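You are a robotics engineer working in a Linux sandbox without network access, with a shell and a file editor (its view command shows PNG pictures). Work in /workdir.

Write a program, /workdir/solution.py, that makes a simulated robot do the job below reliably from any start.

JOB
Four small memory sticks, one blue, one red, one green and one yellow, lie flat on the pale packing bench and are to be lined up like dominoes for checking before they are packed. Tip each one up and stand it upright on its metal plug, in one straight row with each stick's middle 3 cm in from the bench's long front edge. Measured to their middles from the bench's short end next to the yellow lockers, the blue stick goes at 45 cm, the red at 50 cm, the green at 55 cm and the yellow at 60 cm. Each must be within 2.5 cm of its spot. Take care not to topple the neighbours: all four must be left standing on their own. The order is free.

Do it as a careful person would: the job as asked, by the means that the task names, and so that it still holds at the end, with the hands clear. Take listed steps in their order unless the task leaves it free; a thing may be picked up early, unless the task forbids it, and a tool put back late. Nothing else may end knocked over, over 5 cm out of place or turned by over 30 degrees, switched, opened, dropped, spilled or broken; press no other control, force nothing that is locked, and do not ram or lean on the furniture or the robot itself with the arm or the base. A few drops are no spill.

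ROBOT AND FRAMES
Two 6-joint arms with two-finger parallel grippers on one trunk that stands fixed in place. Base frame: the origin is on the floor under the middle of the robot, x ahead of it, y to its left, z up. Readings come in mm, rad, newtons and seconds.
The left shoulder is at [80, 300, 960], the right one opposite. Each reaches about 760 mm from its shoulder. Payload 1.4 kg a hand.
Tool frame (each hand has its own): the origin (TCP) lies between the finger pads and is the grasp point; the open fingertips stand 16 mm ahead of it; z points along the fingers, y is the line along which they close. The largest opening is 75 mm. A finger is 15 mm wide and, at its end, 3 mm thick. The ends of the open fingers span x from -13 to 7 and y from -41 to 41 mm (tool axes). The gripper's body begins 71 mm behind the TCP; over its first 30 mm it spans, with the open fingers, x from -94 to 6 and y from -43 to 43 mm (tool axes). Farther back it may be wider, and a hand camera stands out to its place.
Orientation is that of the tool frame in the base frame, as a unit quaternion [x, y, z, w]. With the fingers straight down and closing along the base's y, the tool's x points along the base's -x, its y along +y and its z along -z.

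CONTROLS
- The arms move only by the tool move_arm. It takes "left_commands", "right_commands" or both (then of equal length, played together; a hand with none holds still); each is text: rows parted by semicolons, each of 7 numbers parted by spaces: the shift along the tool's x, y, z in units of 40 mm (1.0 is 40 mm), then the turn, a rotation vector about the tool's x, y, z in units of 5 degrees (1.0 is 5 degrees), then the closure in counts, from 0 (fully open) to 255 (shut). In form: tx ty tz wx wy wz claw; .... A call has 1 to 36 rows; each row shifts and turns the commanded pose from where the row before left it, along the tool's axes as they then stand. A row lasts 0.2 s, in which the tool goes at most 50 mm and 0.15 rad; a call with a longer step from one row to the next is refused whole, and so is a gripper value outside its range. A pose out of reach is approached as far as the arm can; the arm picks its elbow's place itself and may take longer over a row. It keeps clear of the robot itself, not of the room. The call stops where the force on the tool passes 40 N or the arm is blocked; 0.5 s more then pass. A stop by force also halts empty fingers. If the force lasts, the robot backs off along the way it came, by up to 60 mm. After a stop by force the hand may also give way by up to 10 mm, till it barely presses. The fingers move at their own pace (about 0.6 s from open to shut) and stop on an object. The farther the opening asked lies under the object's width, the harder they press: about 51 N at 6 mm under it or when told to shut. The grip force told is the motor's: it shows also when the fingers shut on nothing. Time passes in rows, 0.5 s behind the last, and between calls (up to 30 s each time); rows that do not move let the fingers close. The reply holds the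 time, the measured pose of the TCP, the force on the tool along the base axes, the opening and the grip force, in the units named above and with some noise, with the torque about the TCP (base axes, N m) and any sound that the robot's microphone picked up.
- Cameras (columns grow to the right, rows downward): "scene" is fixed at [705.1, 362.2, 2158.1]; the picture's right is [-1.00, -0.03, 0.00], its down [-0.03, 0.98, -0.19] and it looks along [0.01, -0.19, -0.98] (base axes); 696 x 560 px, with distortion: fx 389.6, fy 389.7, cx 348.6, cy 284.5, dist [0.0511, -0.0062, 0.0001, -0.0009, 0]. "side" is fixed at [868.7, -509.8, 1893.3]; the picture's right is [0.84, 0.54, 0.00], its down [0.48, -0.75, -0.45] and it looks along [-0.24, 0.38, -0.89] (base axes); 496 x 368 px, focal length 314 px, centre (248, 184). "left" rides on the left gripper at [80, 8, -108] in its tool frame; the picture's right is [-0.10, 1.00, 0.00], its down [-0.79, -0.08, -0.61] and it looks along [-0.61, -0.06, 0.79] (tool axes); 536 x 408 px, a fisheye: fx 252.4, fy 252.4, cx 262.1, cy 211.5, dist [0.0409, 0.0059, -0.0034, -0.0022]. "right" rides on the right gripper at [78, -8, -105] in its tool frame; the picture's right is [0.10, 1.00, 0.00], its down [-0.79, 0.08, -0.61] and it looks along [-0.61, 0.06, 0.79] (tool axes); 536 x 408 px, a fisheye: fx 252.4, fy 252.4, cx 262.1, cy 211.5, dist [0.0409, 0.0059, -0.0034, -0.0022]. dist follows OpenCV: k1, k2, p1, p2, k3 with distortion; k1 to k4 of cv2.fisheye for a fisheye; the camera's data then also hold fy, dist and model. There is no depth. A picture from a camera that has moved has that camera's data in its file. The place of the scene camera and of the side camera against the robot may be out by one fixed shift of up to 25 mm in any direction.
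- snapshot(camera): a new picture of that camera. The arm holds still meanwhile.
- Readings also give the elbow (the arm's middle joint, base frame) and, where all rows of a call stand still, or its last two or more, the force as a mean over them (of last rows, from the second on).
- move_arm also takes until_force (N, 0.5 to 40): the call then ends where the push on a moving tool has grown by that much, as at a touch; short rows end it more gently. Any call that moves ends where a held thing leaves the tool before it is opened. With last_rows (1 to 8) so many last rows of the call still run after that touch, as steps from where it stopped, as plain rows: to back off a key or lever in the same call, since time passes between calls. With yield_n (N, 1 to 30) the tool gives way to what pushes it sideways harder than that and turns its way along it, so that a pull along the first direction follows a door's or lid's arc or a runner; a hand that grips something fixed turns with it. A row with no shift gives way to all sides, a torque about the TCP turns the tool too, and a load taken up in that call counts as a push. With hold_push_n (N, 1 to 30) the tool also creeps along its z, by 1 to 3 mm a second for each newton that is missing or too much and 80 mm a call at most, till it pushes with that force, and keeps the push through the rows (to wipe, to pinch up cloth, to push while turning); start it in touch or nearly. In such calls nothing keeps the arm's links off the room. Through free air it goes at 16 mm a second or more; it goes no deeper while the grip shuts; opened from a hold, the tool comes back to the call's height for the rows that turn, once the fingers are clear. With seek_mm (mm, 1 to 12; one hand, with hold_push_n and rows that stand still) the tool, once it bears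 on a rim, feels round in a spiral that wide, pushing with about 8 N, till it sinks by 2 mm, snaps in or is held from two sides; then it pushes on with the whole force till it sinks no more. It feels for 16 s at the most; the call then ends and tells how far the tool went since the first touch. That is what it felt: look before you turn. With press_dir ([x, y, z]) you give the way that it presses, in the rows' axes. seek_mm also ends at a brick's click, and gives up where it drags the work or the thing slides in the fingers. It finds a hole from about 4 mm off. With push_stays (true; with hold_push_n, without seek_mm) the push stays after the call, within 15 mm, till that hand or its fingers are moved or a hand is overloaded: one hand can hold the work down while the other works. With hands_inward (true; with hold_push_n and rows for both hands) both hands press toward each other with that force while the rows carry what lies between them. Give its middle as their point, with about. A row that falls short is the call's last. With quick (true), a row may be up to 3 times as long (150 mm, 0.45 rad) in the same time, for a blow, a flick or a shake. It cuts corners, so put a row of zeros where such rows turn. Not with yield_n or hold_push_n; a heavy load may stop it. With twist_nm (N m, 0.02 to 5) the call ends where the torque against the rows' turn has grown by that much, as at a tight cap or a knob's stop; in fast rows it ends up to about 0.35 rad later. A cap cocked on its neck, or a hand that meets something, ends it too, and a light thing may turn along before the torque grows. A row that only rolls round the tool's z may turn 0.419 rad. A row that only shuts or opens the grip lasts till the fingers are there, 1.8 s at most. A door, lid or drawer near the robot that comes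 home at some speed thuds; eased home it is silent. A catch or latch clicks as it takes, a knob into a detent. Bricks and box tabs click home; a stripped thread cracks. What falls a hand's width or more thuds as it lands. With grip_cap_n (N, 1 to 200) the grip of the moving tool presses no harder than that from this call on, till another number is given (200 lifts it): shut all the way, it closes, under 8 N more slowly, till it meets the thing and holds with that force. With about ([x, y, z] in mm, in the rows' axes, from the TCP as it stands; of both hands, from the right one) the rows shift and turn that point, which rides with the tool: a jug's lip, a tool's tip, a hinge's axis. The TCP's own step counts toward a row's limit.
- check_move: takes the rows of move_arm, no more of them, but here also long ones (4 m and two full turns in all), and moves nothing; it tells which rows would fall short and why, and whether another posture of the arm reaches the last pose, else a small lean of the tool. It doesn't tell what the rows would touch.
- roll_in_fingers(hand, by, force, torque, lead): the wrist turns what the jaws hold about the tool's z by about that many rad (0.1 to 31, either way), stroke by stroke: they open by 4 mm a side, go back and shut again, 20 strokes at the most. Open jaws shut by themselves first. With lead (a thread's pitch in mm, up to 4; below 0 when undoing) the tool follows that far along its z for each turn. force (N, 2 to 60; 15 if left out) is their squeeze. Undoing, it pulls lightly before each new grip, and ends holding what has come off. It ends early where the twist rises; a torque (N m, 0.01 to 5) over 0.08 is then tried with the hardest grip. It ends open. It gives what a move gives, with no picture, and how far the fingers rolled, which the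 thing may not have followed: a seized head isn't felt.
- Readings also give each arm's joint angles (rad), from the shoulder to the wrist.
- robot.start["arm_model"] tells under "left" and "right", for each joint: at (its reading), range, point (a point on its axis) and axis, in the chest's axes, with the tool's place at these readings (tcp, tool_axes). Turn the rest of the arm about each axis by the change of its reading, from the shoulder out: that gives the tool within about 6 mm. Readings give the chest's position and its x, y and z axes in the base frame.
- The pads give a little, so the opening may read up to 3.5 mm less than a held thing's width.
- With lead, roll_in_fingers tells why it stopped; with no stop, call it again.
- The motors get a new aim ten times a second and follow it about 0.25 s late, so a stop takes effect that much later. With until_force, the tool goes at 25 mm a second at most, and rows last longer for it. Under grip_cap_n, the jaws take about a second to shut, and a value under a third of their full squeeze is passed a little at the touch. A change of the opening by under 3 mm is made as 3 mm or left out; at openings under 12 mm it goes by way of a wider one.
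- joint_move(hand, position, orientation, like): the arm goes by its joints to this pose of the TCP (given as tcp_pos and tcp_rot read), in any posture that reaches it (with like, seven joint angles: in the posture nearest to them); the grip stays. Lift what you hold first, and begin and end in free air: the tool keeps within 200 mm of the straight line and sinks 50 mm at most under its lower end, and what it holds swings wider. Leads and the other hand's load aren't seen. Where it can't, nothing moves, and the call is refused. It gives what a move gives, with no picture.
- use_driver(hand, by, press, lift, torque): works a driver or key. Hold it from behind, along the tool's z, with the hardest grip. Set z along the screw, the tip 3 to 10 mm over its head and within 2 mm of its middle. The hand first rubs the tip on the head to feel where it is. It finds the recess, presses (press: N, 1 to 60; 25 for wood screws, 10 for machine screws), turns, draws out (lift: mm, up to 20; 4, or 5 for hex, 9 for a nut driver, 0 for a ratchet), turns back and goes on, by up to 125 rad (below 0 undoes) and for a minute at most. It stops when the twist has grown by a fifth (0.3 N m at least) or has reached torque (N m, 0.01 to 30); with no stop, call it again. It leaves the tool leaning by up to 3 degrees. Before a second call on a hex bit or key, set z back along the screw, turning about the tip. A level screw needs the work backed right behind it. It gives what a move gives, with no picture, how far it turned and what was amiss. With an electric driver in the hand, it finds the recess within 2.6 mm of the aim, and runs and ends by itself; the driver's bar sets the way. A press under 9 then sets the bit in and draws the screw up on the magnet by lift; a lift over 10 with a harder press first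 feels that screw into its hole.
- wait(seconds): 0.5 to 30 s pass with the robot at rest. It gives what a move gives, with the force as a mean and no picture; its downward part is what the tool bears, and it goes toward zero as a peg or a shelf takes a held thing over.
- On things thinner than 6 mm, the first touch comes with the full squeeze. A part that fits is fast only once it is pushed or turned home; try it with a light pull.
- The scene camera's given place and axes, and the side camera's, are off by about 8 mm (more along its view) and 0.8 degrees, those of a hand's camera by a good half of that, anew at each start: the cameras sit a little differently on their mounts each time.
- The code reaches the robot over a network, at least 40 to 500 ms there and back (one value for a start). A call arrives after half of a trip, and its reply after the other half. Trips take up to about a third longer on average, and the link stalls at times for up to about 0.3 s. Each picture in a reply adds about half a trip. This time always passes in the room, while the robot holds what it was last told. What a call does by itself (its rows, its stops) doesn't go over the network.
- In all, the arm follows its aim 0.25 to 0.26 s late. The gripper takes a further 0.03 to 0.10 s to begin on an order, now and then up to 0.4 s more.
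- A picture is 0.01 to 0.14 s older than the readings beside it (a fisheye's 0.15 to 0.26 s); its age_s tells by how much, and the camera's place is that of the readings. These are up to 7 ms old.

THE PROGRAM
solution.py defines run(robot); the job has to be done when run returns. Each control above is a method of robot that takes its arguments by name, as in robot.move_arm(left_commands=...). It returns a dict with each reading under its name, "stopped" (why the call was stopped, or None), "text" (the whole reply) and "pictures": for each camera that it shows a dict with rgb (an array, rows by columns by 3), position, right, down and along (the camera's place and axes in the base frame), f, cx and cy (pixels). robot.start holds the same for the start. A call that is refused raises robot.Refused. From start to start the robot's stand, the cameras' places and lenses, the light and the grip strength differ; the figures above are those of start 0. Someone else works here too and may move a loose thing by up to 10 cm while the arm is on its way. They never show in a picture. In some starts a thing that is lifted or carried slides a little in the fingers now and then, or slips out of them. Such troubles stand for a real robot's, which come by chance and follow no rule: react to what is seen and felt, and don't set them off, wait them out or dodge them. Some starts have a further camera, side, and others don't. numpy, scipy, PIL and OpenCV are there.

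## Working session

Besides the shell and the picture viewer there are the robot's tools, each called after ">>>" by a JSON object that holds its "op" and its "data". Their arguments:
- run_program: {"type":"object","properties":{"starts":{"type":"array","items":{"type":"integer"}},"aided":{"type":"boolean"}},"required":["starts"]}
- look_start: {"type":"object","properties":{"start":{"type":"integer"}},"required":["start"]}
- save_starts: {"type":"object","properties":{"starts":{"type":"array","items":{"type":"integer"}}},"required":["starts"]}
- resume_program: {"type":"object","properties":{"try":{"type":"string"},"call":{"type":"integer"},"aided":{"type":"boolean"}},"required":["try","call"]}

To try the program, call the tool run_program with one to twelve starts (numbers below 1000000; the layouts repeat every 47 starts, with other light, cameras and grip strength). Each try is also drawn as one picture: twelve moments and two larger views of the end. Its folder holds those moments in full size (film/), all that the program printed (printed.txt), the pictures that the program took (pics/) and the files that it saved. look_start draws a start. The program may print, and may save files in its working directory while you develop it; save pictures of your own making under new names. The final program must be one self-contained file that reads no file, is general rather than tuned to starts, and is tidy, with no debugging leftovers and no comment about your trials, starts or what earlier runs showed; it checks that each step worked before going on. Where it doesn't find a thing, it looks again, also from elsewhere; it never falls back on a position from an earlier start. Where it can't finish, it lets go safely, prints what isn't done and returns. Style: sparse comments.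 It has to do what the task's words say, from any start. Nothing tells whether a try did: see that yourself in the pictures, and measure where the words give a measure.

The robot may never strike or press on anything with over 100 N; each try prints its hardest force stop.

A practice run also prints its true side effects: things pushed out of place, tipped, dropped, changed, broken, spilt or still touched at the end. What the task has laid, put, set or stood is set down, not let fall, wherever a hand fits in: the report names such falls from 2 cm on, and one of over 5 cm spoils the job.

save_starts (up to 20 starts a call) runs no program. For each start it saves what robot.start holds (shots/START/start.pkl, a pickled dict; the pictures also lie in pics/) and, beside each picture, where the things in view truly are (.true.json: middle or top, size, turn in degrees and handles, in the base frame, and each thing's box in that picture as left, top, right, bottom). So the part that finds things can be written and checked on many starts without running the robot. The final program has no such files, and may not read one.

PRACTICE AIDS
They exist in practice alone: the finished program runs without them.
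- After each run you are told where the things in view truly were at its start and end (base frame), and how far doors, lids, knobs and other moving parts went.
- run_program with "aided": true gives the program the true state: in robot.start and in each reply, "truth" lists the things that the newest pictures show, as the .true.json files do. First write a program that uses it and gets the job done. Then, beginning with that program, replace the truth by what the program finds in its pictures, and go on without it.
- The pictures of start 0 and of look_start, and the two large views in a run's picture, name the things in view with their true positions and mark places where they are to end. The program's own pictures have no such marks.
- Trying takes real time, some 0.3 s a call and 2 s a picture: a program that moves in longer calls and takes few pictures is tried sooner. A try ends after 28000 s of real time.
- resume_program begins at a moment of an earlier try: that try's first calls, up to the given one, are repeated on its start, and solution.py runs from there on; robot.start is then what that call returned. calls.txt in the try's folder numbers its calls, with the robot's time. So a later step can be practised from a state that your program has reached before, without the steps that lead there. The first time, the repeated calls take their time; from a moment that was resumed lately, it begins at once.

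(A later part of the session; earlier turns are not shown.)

View /workdir/m1.png

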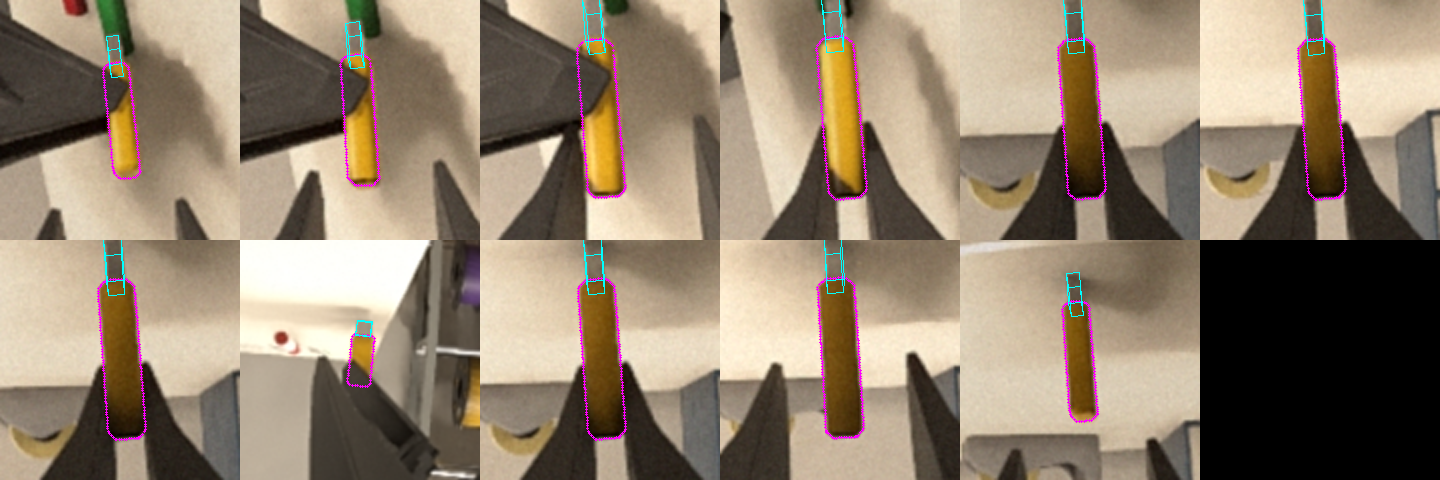

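```bash
cd /workdir/dev; wc -l *.py; cat kin.py; cat est.py; cat arm.py
```

```text
  132 arm.py
   40 dbg.py
   93 est.py
  287 job.py
   57 kin.py
   40 lib.py
   10 mont.py
   18 r1.py
   27 r2.py
   21 r3.py
   12 r4.py
   40 r5.py
   10 show.py
   14 t1.py
   39 t10.py
   22 t11.py
   13 t12.py
   20 t13.py
   35 t14.py
   15 t15.py
   15 t2.py
   16 t3.py
   14 t4.py
   36 t5.py
   20 t6.py
   31 t7.py
   29 t8.py
   20 t9.py
  379 vis.py
   18 x1.py
   37 x2.py
   42 x_base.py
 1602 total
import numpy as np, cv2, time, itertools
from types import SimpleNamespace
from scipy.spatial.transform import Rotation as Rot
from scipy.optimize import least_squares
from scipy import ndimage

def unit(v):
    v = np.asarray(v, float)
    return v / np.linalg.norm(v)

def rot(v):
    return cv2.Rodrigues(np.asarray(v, float))[0]

def rotvec(R):
    return Rot.from_matrix(R).as_rotvec()

def tool_axes(az, pitch, flip=False):
    a, p = np.radians([az, pitch])
    z = np.array([np.cos(p) * np.cos(a), np.cos(p) * np.sin(a), -np.sin(p)])
    y = np.array([-np.sin(a), np.cos(a), 0.0]) * (-1 if flip else 1)
    return np.column_stack([np.cross(y, z), y, z])

J = [0, 1, 3, 4, 5, 6]
class Chain:
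    def __init__(self, start, hand):
        m = start["arm_model"][hand]
        self.at = np.array(m["at"])[J]
        self.lim = np.array(m["range"])[J] + [0.02, -0.02]
        self.lim[2, 0] = 0.25
        self.pt = np.array(m["point"])[J] + np.array(start["chest position"])
        self.ax = np.array([unit(a) for a in np.array(m["axis"])[J]])
        self.tcp = np.array(m["tcp"]) + np.array(start["chest position"])
        self.R = Rot.from_matrix(np.array(m["tool_axes"]).T).as_matrix()
    def fk(self, q, full=False):
        R, t = np.eye(3), np.zeros(3)
        pts, axs = [], []
        for a, p, d in zip(self.ax, self.pt, q - self.at):
            pts.append(R @ p + t); axs.append(R @ a)
            r = rot(a * d)
            t = t + R @ (p - r @ p)
            R = R @ r
        out = (R @ self.tcp + t, R @ self.R)
        return out + (np.array(pts), np.array(axs)) if full else out
    def ik(self, p, R, q0=None):
        q = self.at.copy() if q0 is None else np.array(q0, float)
        lo, hi = self.lim.T
        for _ in range(60):
            pp, RR, pts, axs = self.fk(q, True)
            e = np.r_[p - pp, 200 * rotvec(R @ RR.T)]
            if np.linalg.norm(e) < 0.05: break
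            Jm = np.vstack([np.cross(axs, pp - pts).T, 200 * axs.T])
            d = np.linalg.solve(Jm.T @ Jm + 30 * np.eye(6), Jm.T @ e)
            q = np.clip(q + d * min(1, 0.4 / np.abs(d).max()), lo, hi)
        return q, np.linalg.norm(e)
    def room(self, q):
        return np.minimum(q - self.lim[:, 0], self.lim[:, 1] - q).min()
WIDEST = 75.0


class Calibration:
    """Turns an arm's readings into poses in the bench's frame: x in from the front edge, y along from the lockers' end,
    z up from the top. Unknowns: six joint offsets, the camera's shift and turn on its mount, and the arm's place."""

    def __init__(self):
        self.spread = np.array([0.035] * 6 + [5.0] * 3 + [0.008] * 3 + [3000.0] * 3)
        self.prior, self.x = np.zeros((2, 15))
        self.slopes, self.values = np.zeros((0, 15)), np.zeros(0)

    def start_from(self, other):
        self.prior[12:] = self.x[12:] = other.x[12:]
        self.spread[12:] = 25

    def add(self, slopes, misses, sigma):
        self.values = np.r_[self.values, (misses + slopes @ self.x) / sigma]
        self.slopes = np.vstack([self.slopes, slopes / np.reshape(sigma, (-1, 1))])
        for soft in (1000, 20, 8, 4, 2, 2, 2):
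            weighted = self.slopes.T / (1 + ((self.values - self.slopes @ self.x) / soft)**2)
            self.x = np.linalg.solve(weighted @ self.slopes + np.diag(self.spread**-2), weighted @ self.values + self.prior / self.spread**2)

    @staticmethod
    def slopes_at(state):
        """How the hand's camera shifts and turns with each unknown."""
        shift, turn = np.zeros((2, 3, 15))
        shift[:, :6] = np.cross(state.joint_axes, state.p + state.R @ CAMERA - state.joint_points).T
        turn[:, :6] = state.joint_axes.T
        shift[:, 6:9] = turn[:, 9:12] = state.R
        shift[:, 12:] = np.eye(3)
        return shift, turn

    def tool(self, state):
        return (state.p + self.x[:6] @ np.cross(state.joint_axes, state.p - state.joint_points) + self.x[12:],
                rot(self.x[:6] @ state.joint_axes) @ state.R)

    def place(self, view):
        view.pos, view.axes = ride(self.tool(view.state), (view.mount[0] + self.x[6:9], rot(self.x[9:12]) @ view.mount[1]))

    def use_room(self, view):
        self.place(view)
        view.edges = straight_edges(view, dark_parts(view))
        if len(view.edges) >= 6:
            axes, cov = room_axes(view, view.edges)
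            variance, ways = np.linalg.eigh(cov)
            self.add(ways.T @ self.slopes_at(view.state)[1], ways.T @ rotvec(axes @ view.axes.T), np.sqrt(variance + 0.003**2))
            self.place(view)

    def use_fingertips(self, view):
        grey = view.rgb.astype(np.float32).mean(2)
        tips = FINGERTIP + np.outer([-1, 1], [0, view.state.width / 2 + FINGERTIP_OUT, 0])

        def pixels(mount):
            return view.pixel((tips - view.mount[0] - mount[:3]) @ rot(mount[3:]) @ view.mount[1]).ravel()

        seen = [find_tip(grey, guess) for guess in pixels(self.x[6:12]).reshape(2, 2)]
        if any(s is None for s in seen):
            return False
        for sigma in (3.0, 0.4):
            mount, slopes = self.x[6:12], np.zeros((4, 15))
            slopes[:, 6:12] = np.column_stack([(pixels(mount + h) - pixels(mount)) / 1e-4 for h in np.eye(6) * 1e-4])
            self.add(slopes, np.ravel(seen) - pixels(mount), np.full(4, sigma))
        self.place(view)
        return True

    def use_camera_place(self, view, normal, distance, sigma):
        """The camera was this far from the bench's corner along the normal."""
        self.add(normal @ self.slopes_at(view.state)[0], distance - normal @ view.pos, sigma)
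        self.place(view)

    def use_rim(self, view, across, low, high):
        """Find the bench top's front (across=0) or end (across=1): the innermost long edge between low and high."""
        found = []
        for edge in view.edges:
            way = view.axes @ edge["rays"].mean(0)
            if edge["axis"] == 1 - across and edge.get("fits") and way[2] < -0.1:
                point = view.pos - way * view.pos[2] / way[2]
                if low < point[across] < high and np.linalg.norm(point - view.pos) < 600:
                    found.append((np.arctan2(way[across], -way[2]), edge["count"]))
        if not found:
            return False
        angles, counts = np.array(found).T
        apart = np.abs(angles - angles[:, None])
        lengths = (apart < 0.006) @ counts
        if lengths.max() < 40:
            return False
        inner = np.where(lengths >= 40, angles, -np.inf).argmax()
        distance = view.pos[2] / np.cos(angles[inner])
        same = apart[np.where(apart[inner] * distance < 1.5 * CHAMFER, lengths, 0).argmax()] < 0.006
        angle = np.average(angles[same], weights=counts[same])
        normal = np.cos(angle) * np.eye(3)[across] + np.sin(angle) * UP
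        self.use_camera_place(view, normal, CHAMFER * (normal[1] if across else -normal[2]), 0.7 + 0.003 * distance)
        return True


class Trouble(Exception):
    pass


def between(a, b, step=28.0, turn=0.1):
    """Poses from a to b, starting and ending gently."""
    shift, spin = b[0] - a[0], rotvec(b[1] @ a[1].T)
    count = max(1, int(np.ceil(np.pi / 2 * max(np.linalg.norm(shift) / step, np.linalg.norm(spin) / turn))))
    return [(a[0] + s * shift, rot(s * spin) @ a[1]) for s in (1 - np.cos(np.pi * np.arange(1, count + 1) / count)) / 2]


def angle_between(a, b):
    return np.linalg.norm(rotvec(a @ b.T))


def ride(pose, local):
    return pose[0] + pose[1] @ local[0], pose[1] @ local[1]


def within(pose, thing):
    return pose[1].T @ (thing[0] - pose[0]), pose[1].T @ thing[1]


def holder(thing, local):
    R = thing[1] @ local[1].T
    return thing[0] - R @ local[0], R


def backed(pose, by):
    return pose[0] - by * pose[1][:, 2], pose[1]


def raised(pose, by):
    return pose[0] + by * UP, pose[1]


class Arm:
    """One arm, driven by true poses of its tool."""

    def __init__(self, robot, name):
        self.robot, self.name, self.calibration = robot, name, Calibration()
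        self.chain = Chain(robot.start, name)
        self.read(robot.start)
        self.aim = self.state.p, self.state.R
        self.opening, self.mount = WIDEST, None
        self.colour = self.held = None

    def state_at(self, q):
        p, R, points, axes = self.chain.fk(q, True)
        return SimpleNamespace(name=self.name, q=q, p=p, R=R, joint_points=points, joint_axes=axes)

    def read(self, reply):
        self.state = self.state_at(np.array(reply[self.name + "_joint angles"])[J])
        self.state.p = np.array(reply[self.name + "_tcp_pos"], float)
        self.state.R = Rot.from_quat(reply[self.name + "_tcp_rot"]).as_matrix()
        self.state.width = reply[self.name + "_gripper_width"]
        self.state.force = np.array(reply[self.name + "_force"])  #D

    @property
    def pose(self):
        return self.calibration.tool(self.state)

    def reading_for(self, pose):
        """The reading that goes with this true pose, and the room left to the joints' limits (below 0: out of reach)."""
        q, reading = self.chain.at, (pose[0] - self.calibration.x[12:], pose[1])
        for _ in range(3):
            q, miss = self.chain.ik(*reading, q)
            state = self.state_at(q)
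            p, R = self.calibration.tool(state)
            reading = pose[0] + state.p - p, state.R @ R.T @ pose[1]
        return reading, self.chain.room(q) if miss < 1 else -miss / 100

    def play(self, path):
        """Send the aim along these readings, bent where need be to stay in reach."""
        q, rows = self.state.q, []
        for pose in path:
            q, miss = self.chain.ik(*pose, q)
            pose = pose if miss < 0.5 else self.chain.fk(q)
            parts = int(1 + max(np.linalg.norm(pose[0] - self.aim[0]) / 45, angle_between(pose[1], self.aim[1]) / 0.14))
            shift, spin = (pose[0] - self.aim[0]) / parts, rotvec(self.aim[1].T @ pose[1]) / parts
            for _ in range(parts):
                rows.append(np.r_[self.aim[1].T @ shift / 40, np.degrees(spin) / 5])
                self.aim = self.aim[0] + shift, self.aim[1] @ rot(spin)
        claw = round(255 * (1 - self.opening / WIDEST))
        for first in range(0, len(rows), 36):
            text = ";".join(" ".join(f"{v:.5f}" for v in row) + f" {claw}" for row in rows[first:first + 36])
            reply = self.robot.move_arm(**{self.name + "_commands": text})
            self.read(reply)
            if reply["stopped"] or "out of reach" in reply["text"]:
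                self.aim = self.state.p, self.state.R
                raise Trouble(f"the {self.name} arm was held up ({reply['stopped'] or 'out of reach'})")

    def go(self, *poses, close=None, step=28.0):
        """Pass through these true poses; with close, keep correcting until the last is met within so many mm."""
        readings = [self.reading_for(pose)[0] for pose in poses]
        goal = readings[-1]
        if len(poses) > 1 or np.linalg.norm(goal[0] - self.state.p) > 20 or angle_between(goal[1], self.state.R) > 0.1:
            self.play([pose for a, b in zip([self.aim] + readings, readings) for pose in between(a, b, step)])
            tries = 5 if close else 0
        else:
            tries = 6 if close else 1
        for _ in range(tries):
            if close and np.linalg.norm(goal[0] - self.state.p) < close and angle_between(goal[1], self.state.R) < close / 130:
                break
            self.play(between(self.aim, (self.aim[0] + goal[0] - self.state.p, goal[1] @ self.state.R.T @ self.aim[1]), 8))
        note(f"   {self.name} go", self.pose[0], "miss", self.state.p - goal[0], np.degrees(rotvec(self.state.R @ goal[1].T)), "tries", _ if tries else 0)  #D

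    def nudge(self, shift):
        self.play(between(self.aim, (self.aim[0] + shift, self.aim[1]), 10))

    def grip(self, opening):
        self.opening = opening
        self.play([self.aim] * 2)
        return self.state.width

    def snapshot(self):
        """A picture taken while the arm stands still."""
        usual = self.mount
        for attempt in range(5):
            if attempt or self.mount is None:
                self.read(self.robot.wait(seconds=1.5 if self.mount is None else 0.5))
            view = View(self.robot.snapshot(camera=self.name)["pictures"][self.name])
            mount = within((self.state.p, self.state.R), (view.pos, view.axes))
            if usual is None or np.linalg.norm(mount[0] - usual[0]) < 0.7:
                break
            note("   moving", mount[0] - usual[0])  #D
            usual = mount if attempt else usual
        self.mount = mount
        view.state, view.mount = self.state, mount
        return view
```

```bash
cd /workdir/dev; cat vis.py
```

```text
class View:
    """One picture with its lens; axes holds right, down and along as columns."""

    def __init__(self, pic):
        self.rgb = np.asarray(pic["rgb"])
        self.pos = np.array(pic["position"], float)
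        self.axes = Rot.from_matrix(np.column_stack([pic["right"], pic["down"], pic["along"]])).as_matrix()
        self.focal = np.array([pic["f"], pic.get("fy", pic["f"])], float)
        self.centre = np.array([pic["cx"], pic["cy"]], float)
        self.fisheye = pic.get("model") == "fisheye"
        self.dist = np.zeros(5)
        given = pic.get("dist")
        if given is not None:
            self.dist[:len(given)] = given

    def _bend(self, t):
        k = self.dist
        return t * (1 + t**2 * (k[0] + t**2 * (k[1] + t**2 * (k[2] + t**2 * k[3]))))

    def _warp(self, xy):
        k1, k2, p1, p2, k3 = self.dist
        x, y = xy[..., 0], xy[..., 1]
        r = x * x + y * y
        g = 1 + r * (k1 + r * (k2 + r * k3))
        return np.stack([x * g + 2 * p1 * x * y + p2 * (r + 2 * x * x),
                         y * g + p1 * (r + 2 * y * y) + 2 * p2 * x * y], -1)

    def pixel(self, local):
        local = np.asarray(local, float)
        if self.fisheye:
            r = np.hypot(local[..., 0], local[..., 1]) + 1e-9
            xy = local[..., :2] * (self._bend(np.minimum(np.arctan2(r, local[..., 2]), 1.6)) / r)[..., None]
        else:
            xy = self._warp(local[..., :2] / np.maximum(local[..., 2:], 1e-6))
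        return xy * self.focal + self.centre

    def ray(self, px):
        seen = (np.asarray(px, float) - self.centre) / self.focal
        if self.fisheye:
            r = np.hypot(seen[..., 0], seen[..., 1]) + 1e-9
            t = r.copy()
            for _ in range(8):
                t = t + r - self._bend(t)
            return np.concatenate([seen * (np.sin(t) / r)[..., None], np.cos(t)[..., None]], -1)
        xy = seen.copy()
        for _ in range(8):
            xy = xy + seen - self._warp(xy)
        v = np.concatenate([xy, np.ones_like(xy[..., :1])], -1)
        return v / np.linalg.norm(v, axis=-1, keepdims=True)

    def project(self, points):
        return self.pixel((np.asarray(points, float) - self.pos) @ self.axes)

    def on_plane(self, px, z):
        d = self.ray(px) @ self.axes.T
        return self.pos + d * ((z - self.pos[2]) / d[..., 2:])


def sample(img, px):
    px = np.asarray(px)
    return ndimage.map_coordinates(img, [px[..., 1], px[..., 0]], order=1, mode="nearest")


def edge_points(view, skip=None):
    grey = cv2.GaussianBlur(np.sqrt(view.rgb.astype(np.float32).mean(2) * 255), (0, 0), 1.1)
    gx, gy = cv2.Scharr(grey, cv2.CV_32F, 1, 0) / 32, cv2.Scharr(grey, cv2.CV_32F, 0, 1) / 32
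    mag = np.hypot(gx, gy)
    low = max(1.0, 2.5 * np.median(mag))
    thin = cv2.Canny((gx * 64).astype(np.int16), (gy * 64).astype(np.int16), 64 * low, 100 * low, L2gradient=True) > 0
    thin[:3] = thin[-3:] = thin[:, :3] = thin[:, -3:] = False
    if skip is not None:
        thin &= ~skip
    rows, cols = np.nonzero(thin)
    px = np.column_stack([cols, rows]).astype(float)
    across = np.column_stack([gx[thin], gy[thin]]) / mag[thin][:, None]
    a, b, c = sample(mag, px - across), mag[thin], sample(mag, px + across)
    px += across * np.clip(0.5 * (a - c) / np.minimum(a - 2 * b + c, -1e-6), -0.7, 0.7)[:, None]
    return rows, cols, px, across


def straight_edges(view, skip=None, shortest=14):
    """Straight edges that may run along an axis of the room, as bundles of rays."""
    rows, cols, px, across = edge_points(view, skip)
    rays = view.ray(px)
    normal = np.cross(rays, view.ray(px + across[:, ::-1] * [1, -1]))
    normal /= np.linalg.norm(normal, axis=1, keepdims=True)
    f, found = view.focal[0], []
    for k, axis in enumerate(view.axes):
        side = np.cross(rays, axis)
        agree = (normal * side).sum(1) / np.linalg.norm(side, axis=1)
        for sign in (1, -1):
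            use = np.nonzero(sign * agree > np.cos(0.35))[0]
            mask = np.zeros(view.rgb.shape[:2], np.uint8)
            mask[rows[use], cols[use]] = 1
            label = cv2.connectedComponents(mask, connectivity=8)[1][rows[use], cols[use]]
            todo = [use[label == i] for i in np.nonzero(np.bincount(label) >= shortest)[0]]
            while todo:
                part = todo.pop()
                if len(part) < shortest:
                    continue
                n, t, m = np.linalg.eigh(rays[part].T @ rays[part])[1].T
                along, off = rays[part] @ t, rays[part] @ n * f
                if off.std() < 0.3:
                    found.append(dict(axis=k, n=n, t=t, m=m, rays=rays[part], px=px[part], count=len(part),
                                      spread=along.std(), noise=max(off.std(), 0.12) / f))
                else:
                    order = part[np.argsort(along)]
                    todo += [order[:len(order) // 2], order[len(order) // 2:]]
    return found


def room_axes(view, edges, prior=0.06):
    """Camera axes that best line the edges up with the room, and the covariance of that turn."""
    kind = np.array([e["axis"] for e in edges])
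    n, t, m = (np.array([e[k] for e in edges]) for k in "ntm")
    count, spread, noise = (np.array([e[k] for e in edges]) for k in ("count", "spread", "noise"))
    d = view.axes[kind]
    sigma = np.sqrt(6 * noise**2 / count * ((d * m).sum(1)**2 + ((d * t).sum(1) / spread)**2) + 0.0015**2)
    slope = np.cross(n @ view.axes.T, np.eye(3)[kind])
    miss = (n * d).sum(1)
    weight = np.sqrt(count)
    picks = np.random.default_rng(0).choice(len(edges), (3000, 3), p=count / count.sum())
    lhs, rhs = slope[picks], -miss[picks]
    turns = np.linalg.solve(lhs.transpose(0, 2, 1) @ lhs + 1e-4 * np.eye(3), lhs.transpose(0, 2, 1) @ rhs[..., None])[..., 0]
    off = (miss + turns @ slope.T) / np.hypot(sigma, 0.003)
    score = np.exp(-off**2 / 2) @ weight - 2 * ((turns / prior)**2).sum(1)
    turn = turns[score.argmax()]
    for _ in range(12):
        axes = rot(turn) @ view.axes
        miss = (n * axes[kind]).sum(1)
        slope = np.cross(n @ axes.T, np.eye(3)[kind])
        w = 1 / (1 + (miss / sigma / 2.5)**2)**2 / sigma**2
        info = slope.T @ (slope * w[:, None]) + np.eye(3) / prior**2
        turn = rotvec(rot(-np.linalg.solve(info, slope.T @ (w * miss) + turn / prior**2)) @ rot(turn))
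    for e, m_, s_ in zip(edges, miss, sigma):
        e["fits"] = abs(m_) < 3 * s_
    return rot(turn) @ view.axes, np.linalg.inv(info)


def dark_parts(view, grow=4):
    """Where the hands and other large, dark and colourless things are."""
    if not hasattr(view, "dark"):
        rgb = cv2.GaussianBlur(view.rgb, (0, 0), 1).astype(np.float32)
        value = rgb.max(2)
        dark = (value < 0.33 * np.percentile(value, 90)) & (value - rgb.min(2) < 8 + 0.35 * value)
        _, label, stats, _ = cv2.connectedComponentsWithStats(cv2.morphologyEx(dark.astype(np.uint8), cv2.MORPH_OPEN, np.ones((3, 3), np.uint8)))
        view.dark = ((label > 0) & (stats[label, 4] > 700)).astype(np.uint8)
    return cv2.dilate(view.dark, np.ones((2 * grow + 1,) * 2, np.uint8)) > 0


def find_tip(grey, guess):
    """Pixel of the end of the dark finger that points up the picture near guess."""
    x, y = np.round(guess).astype(int)
    left, top = x - 34, y - 34
    patch = cv2.GaussianBlur(grey[top:y + 50, left:x + 35], (0, 0), 0.8)
    rows, cols = np.mgrid[-8:15, -12:13]
    inside = (rows > 2) & (np.abs(cols) < 1 + 0.2 * rows)
    outside = (rows < -1) & (np.hypot(rows, cols) < 8) | (rows >= -1) & (rows < 6) & (np.abs(cols) > 6 + 0.8 * rows)
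    level = np.log(patch + 10)
    score = (ndimage.minimum_filter(level, footprint=np.pad(outside, ((6, 0), (0, 0))))
             - ndimage.maximum_filter(level, footprint=np.pad(inside, ((6, 0), (0, 0)))))[:68]
    r, c = np.unravel_index(score.argmax(), score.shape)
    if score[r, c] < 0.12:
        return None
    r, c = r + top, c + left
    zoom = 8
    fine = cv2.resize(cv2.GaussianBlur(grey, (0, 0), 0.6)[r - 8:r + 12, c - 10:c + 11], None, fx=zoom, fy=zoom, interpolation=cv2.INTER_CUBIC)
    label = ndimage.label(fine < (np.median(grey[r + 5:r + 11, c - 1:c + 2]) + np.median(grey[r - 7:r - 3, c - 4:c + 5])) / 2)[0]
    rows, cols = np.nonzero(label == label[16 * zoom, 10 * zoom])
    end = rows < rows.min() + 3 * zoom
    return np.array([c - 10 + (cols[end].mean() + 0.5) / zoom - 0.5, r - 8 + rows.min() / zoom - 0.5])


# A stick's axes are: towards the plug, across its width, through its thickness. Its origin is the middle of its body.
BODY = np.array([40.2, 18.0, 9.3])
PLUG = np.array([11.8, 12.0, 4.5])
CORNERS = np.array([[x, y, z] for x in (-0.5, 0.5) for y in (-0.5, 0.5) for z in (-0.5, 0.5)])
PLUG_CORNERS = CORNERS * PLUG + [(BODY[0] + PLUG[0]) / 2, 0, 0]
def body_shape(size, radius, chamfer):
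    return np.vstack([np.sign(CORNERS) * (size / 2 - [back, radius, radius] + (radius - shrink) * np.array([0, np.cos(a), np.sin(a)]))
                      for back, shrink in ((0, chamfer), (chamfer, 0)) for a in np.linspace(0, np.pi / 2, 4)])
SHAPE = body_shape(BODY, 3.2, 1.7)
HUES = {"blue": (222, 22), "red": (357, 20), "green": (135, 35), "yellow": (44, 16)}
EDGE_BIAS = 0.25
LACKS = {"blue": (0.7, 0.3, 0), "red": (0, 0.5, 0.5), "green": (0.5, 0, 0.5), "yellow": (0, 0, 1)}
TINTS = {"blue": (-0.7, -0.3, 1), "red": (1, -0.5, -0.5), "green": (-0.7, 1, -0.3), "yellow": (0.6, 0.4, -1)}


def balanced(view):
    """The picture with its colour cast taken out and the bench's brightness near 1."""
    if not hasattr(view, "even"):
        rgb = cv2.GaussianBlur(view.rgb.astype(np.float32), (0, 0), 0.6)
        flat = rgb[::3, ::3].reshape(-1, 3)
        high = flat.max(1)
        pale = flat[(high > 90) & (high < 245) & (flat.min(1) > 0.62 * high)]
        cast = np.median(pale / pale.mean(1, keepdims=True), 0) if len(pale) > 50 else 1.0
        view.even = (rgb / cast / np.percentile(flat.mean(1), 92)).astype(np.float32)
    return view.even


def blobs(view, colour, least=12):
    """Pixels of each patch of this colour."""
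    hue, sat, value = cv2.split(cv2.cvtColor(balanced(view), cv2.COLOR_RGB2HSV))
    middle, span = HUES[colour]
    floor = {"yellow": 0.5, "green": 0.28}.get(colour, 0.42)
    mask = (np.abs((hue - middle + 180) % 360 - 180) < span) & (sat > floor) & (value * sat > (0.13 if colour == "yellow" else 0.06))
    count, label, stats, _ = cv2.connectedComponentsWithStats(mask.astype(np.uint8))
    return [np.argwhere(label == i)[:, ::-1].astype(float) for i in range(1, count) if stats[i, 4] >= least]


def hull_of(view, points):
    return cv2.convexHull(view.project(points).astype(np.float32))


def outline(view, centre, axes):
    """Points round the coloured body as the camera sees it, in the stick's axes: place, outward way, way along the rim."""
    eye = (view.pos - centre) @ axes
    rays = SHAPE - eye
    plane = np.linalg.svd(eye[None])[2][1:]
    ring = SHAPE[cv2.convexHull((rays @ plane.T / (rays @ eye)[:, None] * (eye @ eye)).astype(np.float32), returnPoints=False).ravel()]
    sides = np.roll(ring, -1, 0) - ring
    ends = np.cumsum(np.linalg.norm(sides @ plane.T, axis=1))
    at = np.arange(0, ends[-1], 1.3 * np.linalg.norm(eye) / view.focal[0])
    k = np.searchsorted(ends, at, side="right")
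    points = ring[k] + sides[k] * (1 - (ends[k] - at) / np.diff(ends, prepend=0)[k])[:, None]
    ways = sides[k] / np.linalg.norm(sides[k], axis=1, keepdims=True)
    outs = np.cross(ways, points - eye)
    outs /= np.linalg.norm(outs, axis=1, keepdims=True) * np.sign((outs * points).sum(1))[:, None]
    return points, outs, ways


def trace(view, colour, centre, axes, reach):
    """Rays to where the colour really ends near the expected outline, leaving out what fingers or plug hide."""
    points, outs, ways = outline(view, centre, axes)
    px = view.project(centre + points @ axes.T)
    across = view.project(centre + (points + outs) @ axes.T) - px
    across /= np.linalg.norm(across, axis=1, keepdims=True)
    hidden = np.zeros(len(px), bool)
    if (view.pos - centre) @ axes[:, 0] > BODY[0] / 2:
        plug = hull_of(view, centre + PLUG_CORNERS @ axes.T)
        hidden = np.array([cv2.pointPolygonTest(plug, tuple(p), True) > -1 for p in px]) & (outs[:, 0] > 0.3)
        hidden &= abs(unit(view.pos - centre) @ axes[:, 0]) > 0.3
    steps = np.arange(-reach - 3, reach + 3.1, 0.5)
    spots = px[:, None] + across[:, None] * steps[:, None]
    rgb = np.stack([sample(balanced(view)[..., k], spots) for k in range(3)], -1)
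    tint = ndimage.gaussian_filter1d(rgb @ TINTS[colour] / (rgb.max(2) + 0.05), 1.0, axis=1, mode="nearest")
    rise = ndimage.gaussian_filter1d(rgb @ LACKS[colour], 1.2, axis=1, order=1, mode="nearest")
    inside = tint + 0.3 * ((rgb.max(2) < 0.25) & (outs[:, :1] < -0.8))
    fade = np.zeros_like(tint)
    fade[:, 6:-6] = inside[:, :-12] - tint[:, 10:-2]
    best = (np.maximum(rise, 0) * np.maximum(fade, 0) * np.exp(-(steps / reach)**2 / 2))[:, 6:-6].argmax(1) + 6
    each = np.arange(len(px))
    for _ in range(2):
        best = np.clip(best + np.argmax([rise[each, best + k] for k in (-1, 0, 1)], 0) - 1, 6, len(steps) - 7)
    a, b, c = (rise[each, best + k] for k in (-1, 0, 1))
    px = px + across * (steps[best] + 0.25 * np.clip((a - c) / np.minimum(a - 2 * b + c, -1e-9), -1, 1))[:, None]
    hidden |= (rgb[each, best + 6].max(1) < 0.3) | (sample(view.dark, spots[each, best + 6]) > 0)
    good = ~hidden & (b >= np.maximum(a, c)) & (b > 0.008) & (fade[each, best] > 0.12) & (tint[each, best + 6] < 0.25)
    return points[good], outs[good], ways[good], view.ray(px[good]) @ view.axes.T, int((~hidden).sum())


def fit_stick(view, colour, centre, axes, shift, turn, expect=None):
    """Fit the body's outline. shift and turn say how far, in the stick's axes, it may be from the expected pose."""
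    centre0, axes0 = expect or (centre, axes)
    scale = np.r_[shift, turn, 0.08]
    x = np.r_[(centre - centre0) @ axes0, rotvec(axes0.T @ axes), 0]
    dark_parts(view)
    for reach in (8, 6, 4, 3, 2):
        centre, axes = centre0 + axes0 @ x[:3], axes0 @ rot(x[3:6])
        if not 30 < (centre - view.pos) @ view.axes[:, 2] < 700:
            return None
        points, outs, ways, rays, open_count = trace(view, colour, centre, axes, reach)
        if len(points) < 10:
            return None
        gain = view.focal[0] / np.linalg.norm(centre - view.pos)

        def misses(x):
            a = axes0 @ rot(x[3:6])
            k = np.cross(ways @ a.T, rays)
            k /= np.linalg.norm(k, axis=1, keepdims=True) * np.sign((k * (outs @ a.T)).sum(1))[:, None]
            return ((view.pos - centre0 - axes0 @ x[:3] - points @ a.T) * k).sum(1) * gain + EDGE_BIAS + x[6]

        for _ in range(4):
            miss = misses(x)
            slope = np.column_stack([(misses(x + h) - miss) / 1e-4 for h in np.eye(7) * 1e-4])
            w = 1 / (1 + (miss / (0.3 * reach))**2) / 0.5**2
            info = slope.T @ (slope * w[:, None]) + np.diag(scale**-2)
            x = x - np.linalg.solve(info, slope.T @ (w * miss) + x / scale**2)
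    count = int((np.abs(misses(x)) < 1).sum())
    return dict(centre=centre0 + axes0 @ x[:3], axes=axes0 @ rot(x[3:6]), cov=np.linalg.inv(info), count=count, share=count / open_count)


def flat_axes(yaw):
    return rot([0, 0, yaw])


def plug_signs(view, centre, axes):
    """Evidence, positive or negative, for a plug at this end: crisp edges where its outline would run."""
    grey = cv2.GaussianBlur(np.log(balanced(view).mean(2) + 0.1), (0, 0), 0.8)
    crisp = cv2.dilate(np.hypot(*np.gradient(grey - cv2.GaussianBlur(grey, (0, 0), 3))), np.ones((3, 3), np.uint8))
    rim, body = np.zeros((2,) + grey.shape, np.uint8)
    cv2.polylines(rim, [hull_of(view, centre + PLUG_CORNERS @ axes.T).round().astype(np.int32)], True, 1)
    cv2.fillConvexPoly(body, hull_of(view, centre + SHAPE @ axes.T).round().astype(np.int32), 1)
    use = (rim > 0) & (cv2.dilate(body, np.ones((7, 7), np.uint8)) == 0) & ~dark_parts(view)
    return (np.minimum(crisp[use], 0.05) - 0.025).sum()


FINGERTIP = np.array([5.8, 0, 16])
FINGERTIP_OUT = 2.0
CHAMFER = 2.8
CAMERA = np.array([80.0, 0, -108])
UP = np.array([0.0, 0.0, 1.0])
COMPASS = np.array([[np.cos(a), np.sin(a)] for a in np.arange(24) * np.pi / 12])


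def match_blob(view, blob, choices):
    """Of these orientations, the one and the place at which the body best covers the blob, and how badly."""
    extent = (blob @ COMPASS.T).max(0) + 0.3
    way = view.axes @ view.ray(blob.mean(0))
    results = []
    for axes in choices:
        centre = view.pos + way * view.focal[0] * 20 / np.sqrt(len(blob))
        for _ in range(2):
            middle = view.project(centre)
            model = ((view.project(centre + SHAPE @ axes.T) - middle) @ COMPASS.T).max(0)
            terms = np.column_stack([COMPASS, model])
            x = np.linalg.lstsq(terms, extent, rcond=None)[0]
            centre = view.pos + view.axes @ view.ray(x[:2]) * np.linalg.norm(centre - view.pos) / max(x[2], 0.2)
        results.append((np.std(terms @ x - extent) / np.sqrt(len(blob)), centre, axes))
    return min(results, key=lambda r: r[0])


def lying_sticks(view, colour, height=None, known=None):
    """Sticks of this colour that lie flat, on a top of this height if it is known."""
    found = []
    for blob in blobs(view, colour, 60):
        if len(blob) > 6000:
            continue
        badness, centre, axes = match_blob(view, blob, [flat_axes(a) for a in np.arange(18) * np.pi / 18])
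        if badness > 0.08 or centre[2] > view.pos[2] - 20:
            continue
        if height is not None and abs(centre[2] - height - BODY[2] / 2) > 6 + 0.2 * (view.pos[2] - height):
            continue
        fits = [fit_stick(view, colour, centre, axes @ flat_axes(turn), shift=(40, 40, 40), turn=(0.003, 0.003, 0.3)) for turn in (0, np.pi)]
        fits = [dict(fit, badness=badness, plug=plug_signs(view, fit["centre"], fit["axes"])) for fit in fits if fit and fit["share"] > 0.6]
        for fit in fits:
            if known and np.linalg.norm(fit["centre"] - known[0]) < 12 and fit["axes"][:, 0] @ known[1][:, 0] > 0.95:
                fit["plug"] += 0.25
        if fits and max(fit["plug"] for fit in fits) > 0.08:
            found.append(max(fits, key=lambda fit: fit["plug"]))
            found[-1]["all"] = [round(float(fit["plug"]), 2) for fit in fits]  #D
    return found


def find_near(view, colour, centre, axes, reach=25, turns=(0,)):
    """Shift and turn the expected body across the line of sight until it best covers its colour."""
    worth = np.where(dark_parts(view, grow=1), 0, -1).astype(np.float32)
    for blob in blobs(view, colour):
        worth[blob[:, 1].astype(int), blob[:, 0].astype(int)] = 1
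    distance = np.linalg.norm(centre - view.pos)
    sight, middle = (centre - view.pos) / distance, view.project(centre)
    half, span = int(30 * view.focal[0] / distance), int(reach * view.focal[0] / distance)
    x, y = np.round(middle).astype(int)
    if not (0 <= x < worth.shape[1] and 0 <= y < worth.shape[0]):
        return None
    edge = half + span
    patch = np.pad(worth, edge)[y:y + 2 * edge + 1, x:x + 2 * edge + 1]
    best = (0.2, None)
    for turn in turns:
        turned = rot(sight * turn) @ axes
        shape = np.zeros((2 * half + 1,) * 2, np.float32)
        cv2.fillConvexPoly(shape, (hull_of(view, centre + SHAPE @ turned.T) - [x - half, y - half]).round().astype(np.int32), 1)
        rows, cols = np.ogrid[-span:span + 1, -span:span + 1]
        score = cv2.matchTemplate(patch, shape, cv2.TM_CCORR) / shape.sum() - 0.1 * np.hypot(rows, cols) / span - 0.05 * abs(turn)
        r, c = np.unravel_index(score.argmax(), score.shape)
        if score[r, c] > best[0]:
            best = (score[r, c], (view.pos + view.axes @ view.ray(middle + [c - span, r - span]) * distance, turned))
    return best[1]
```

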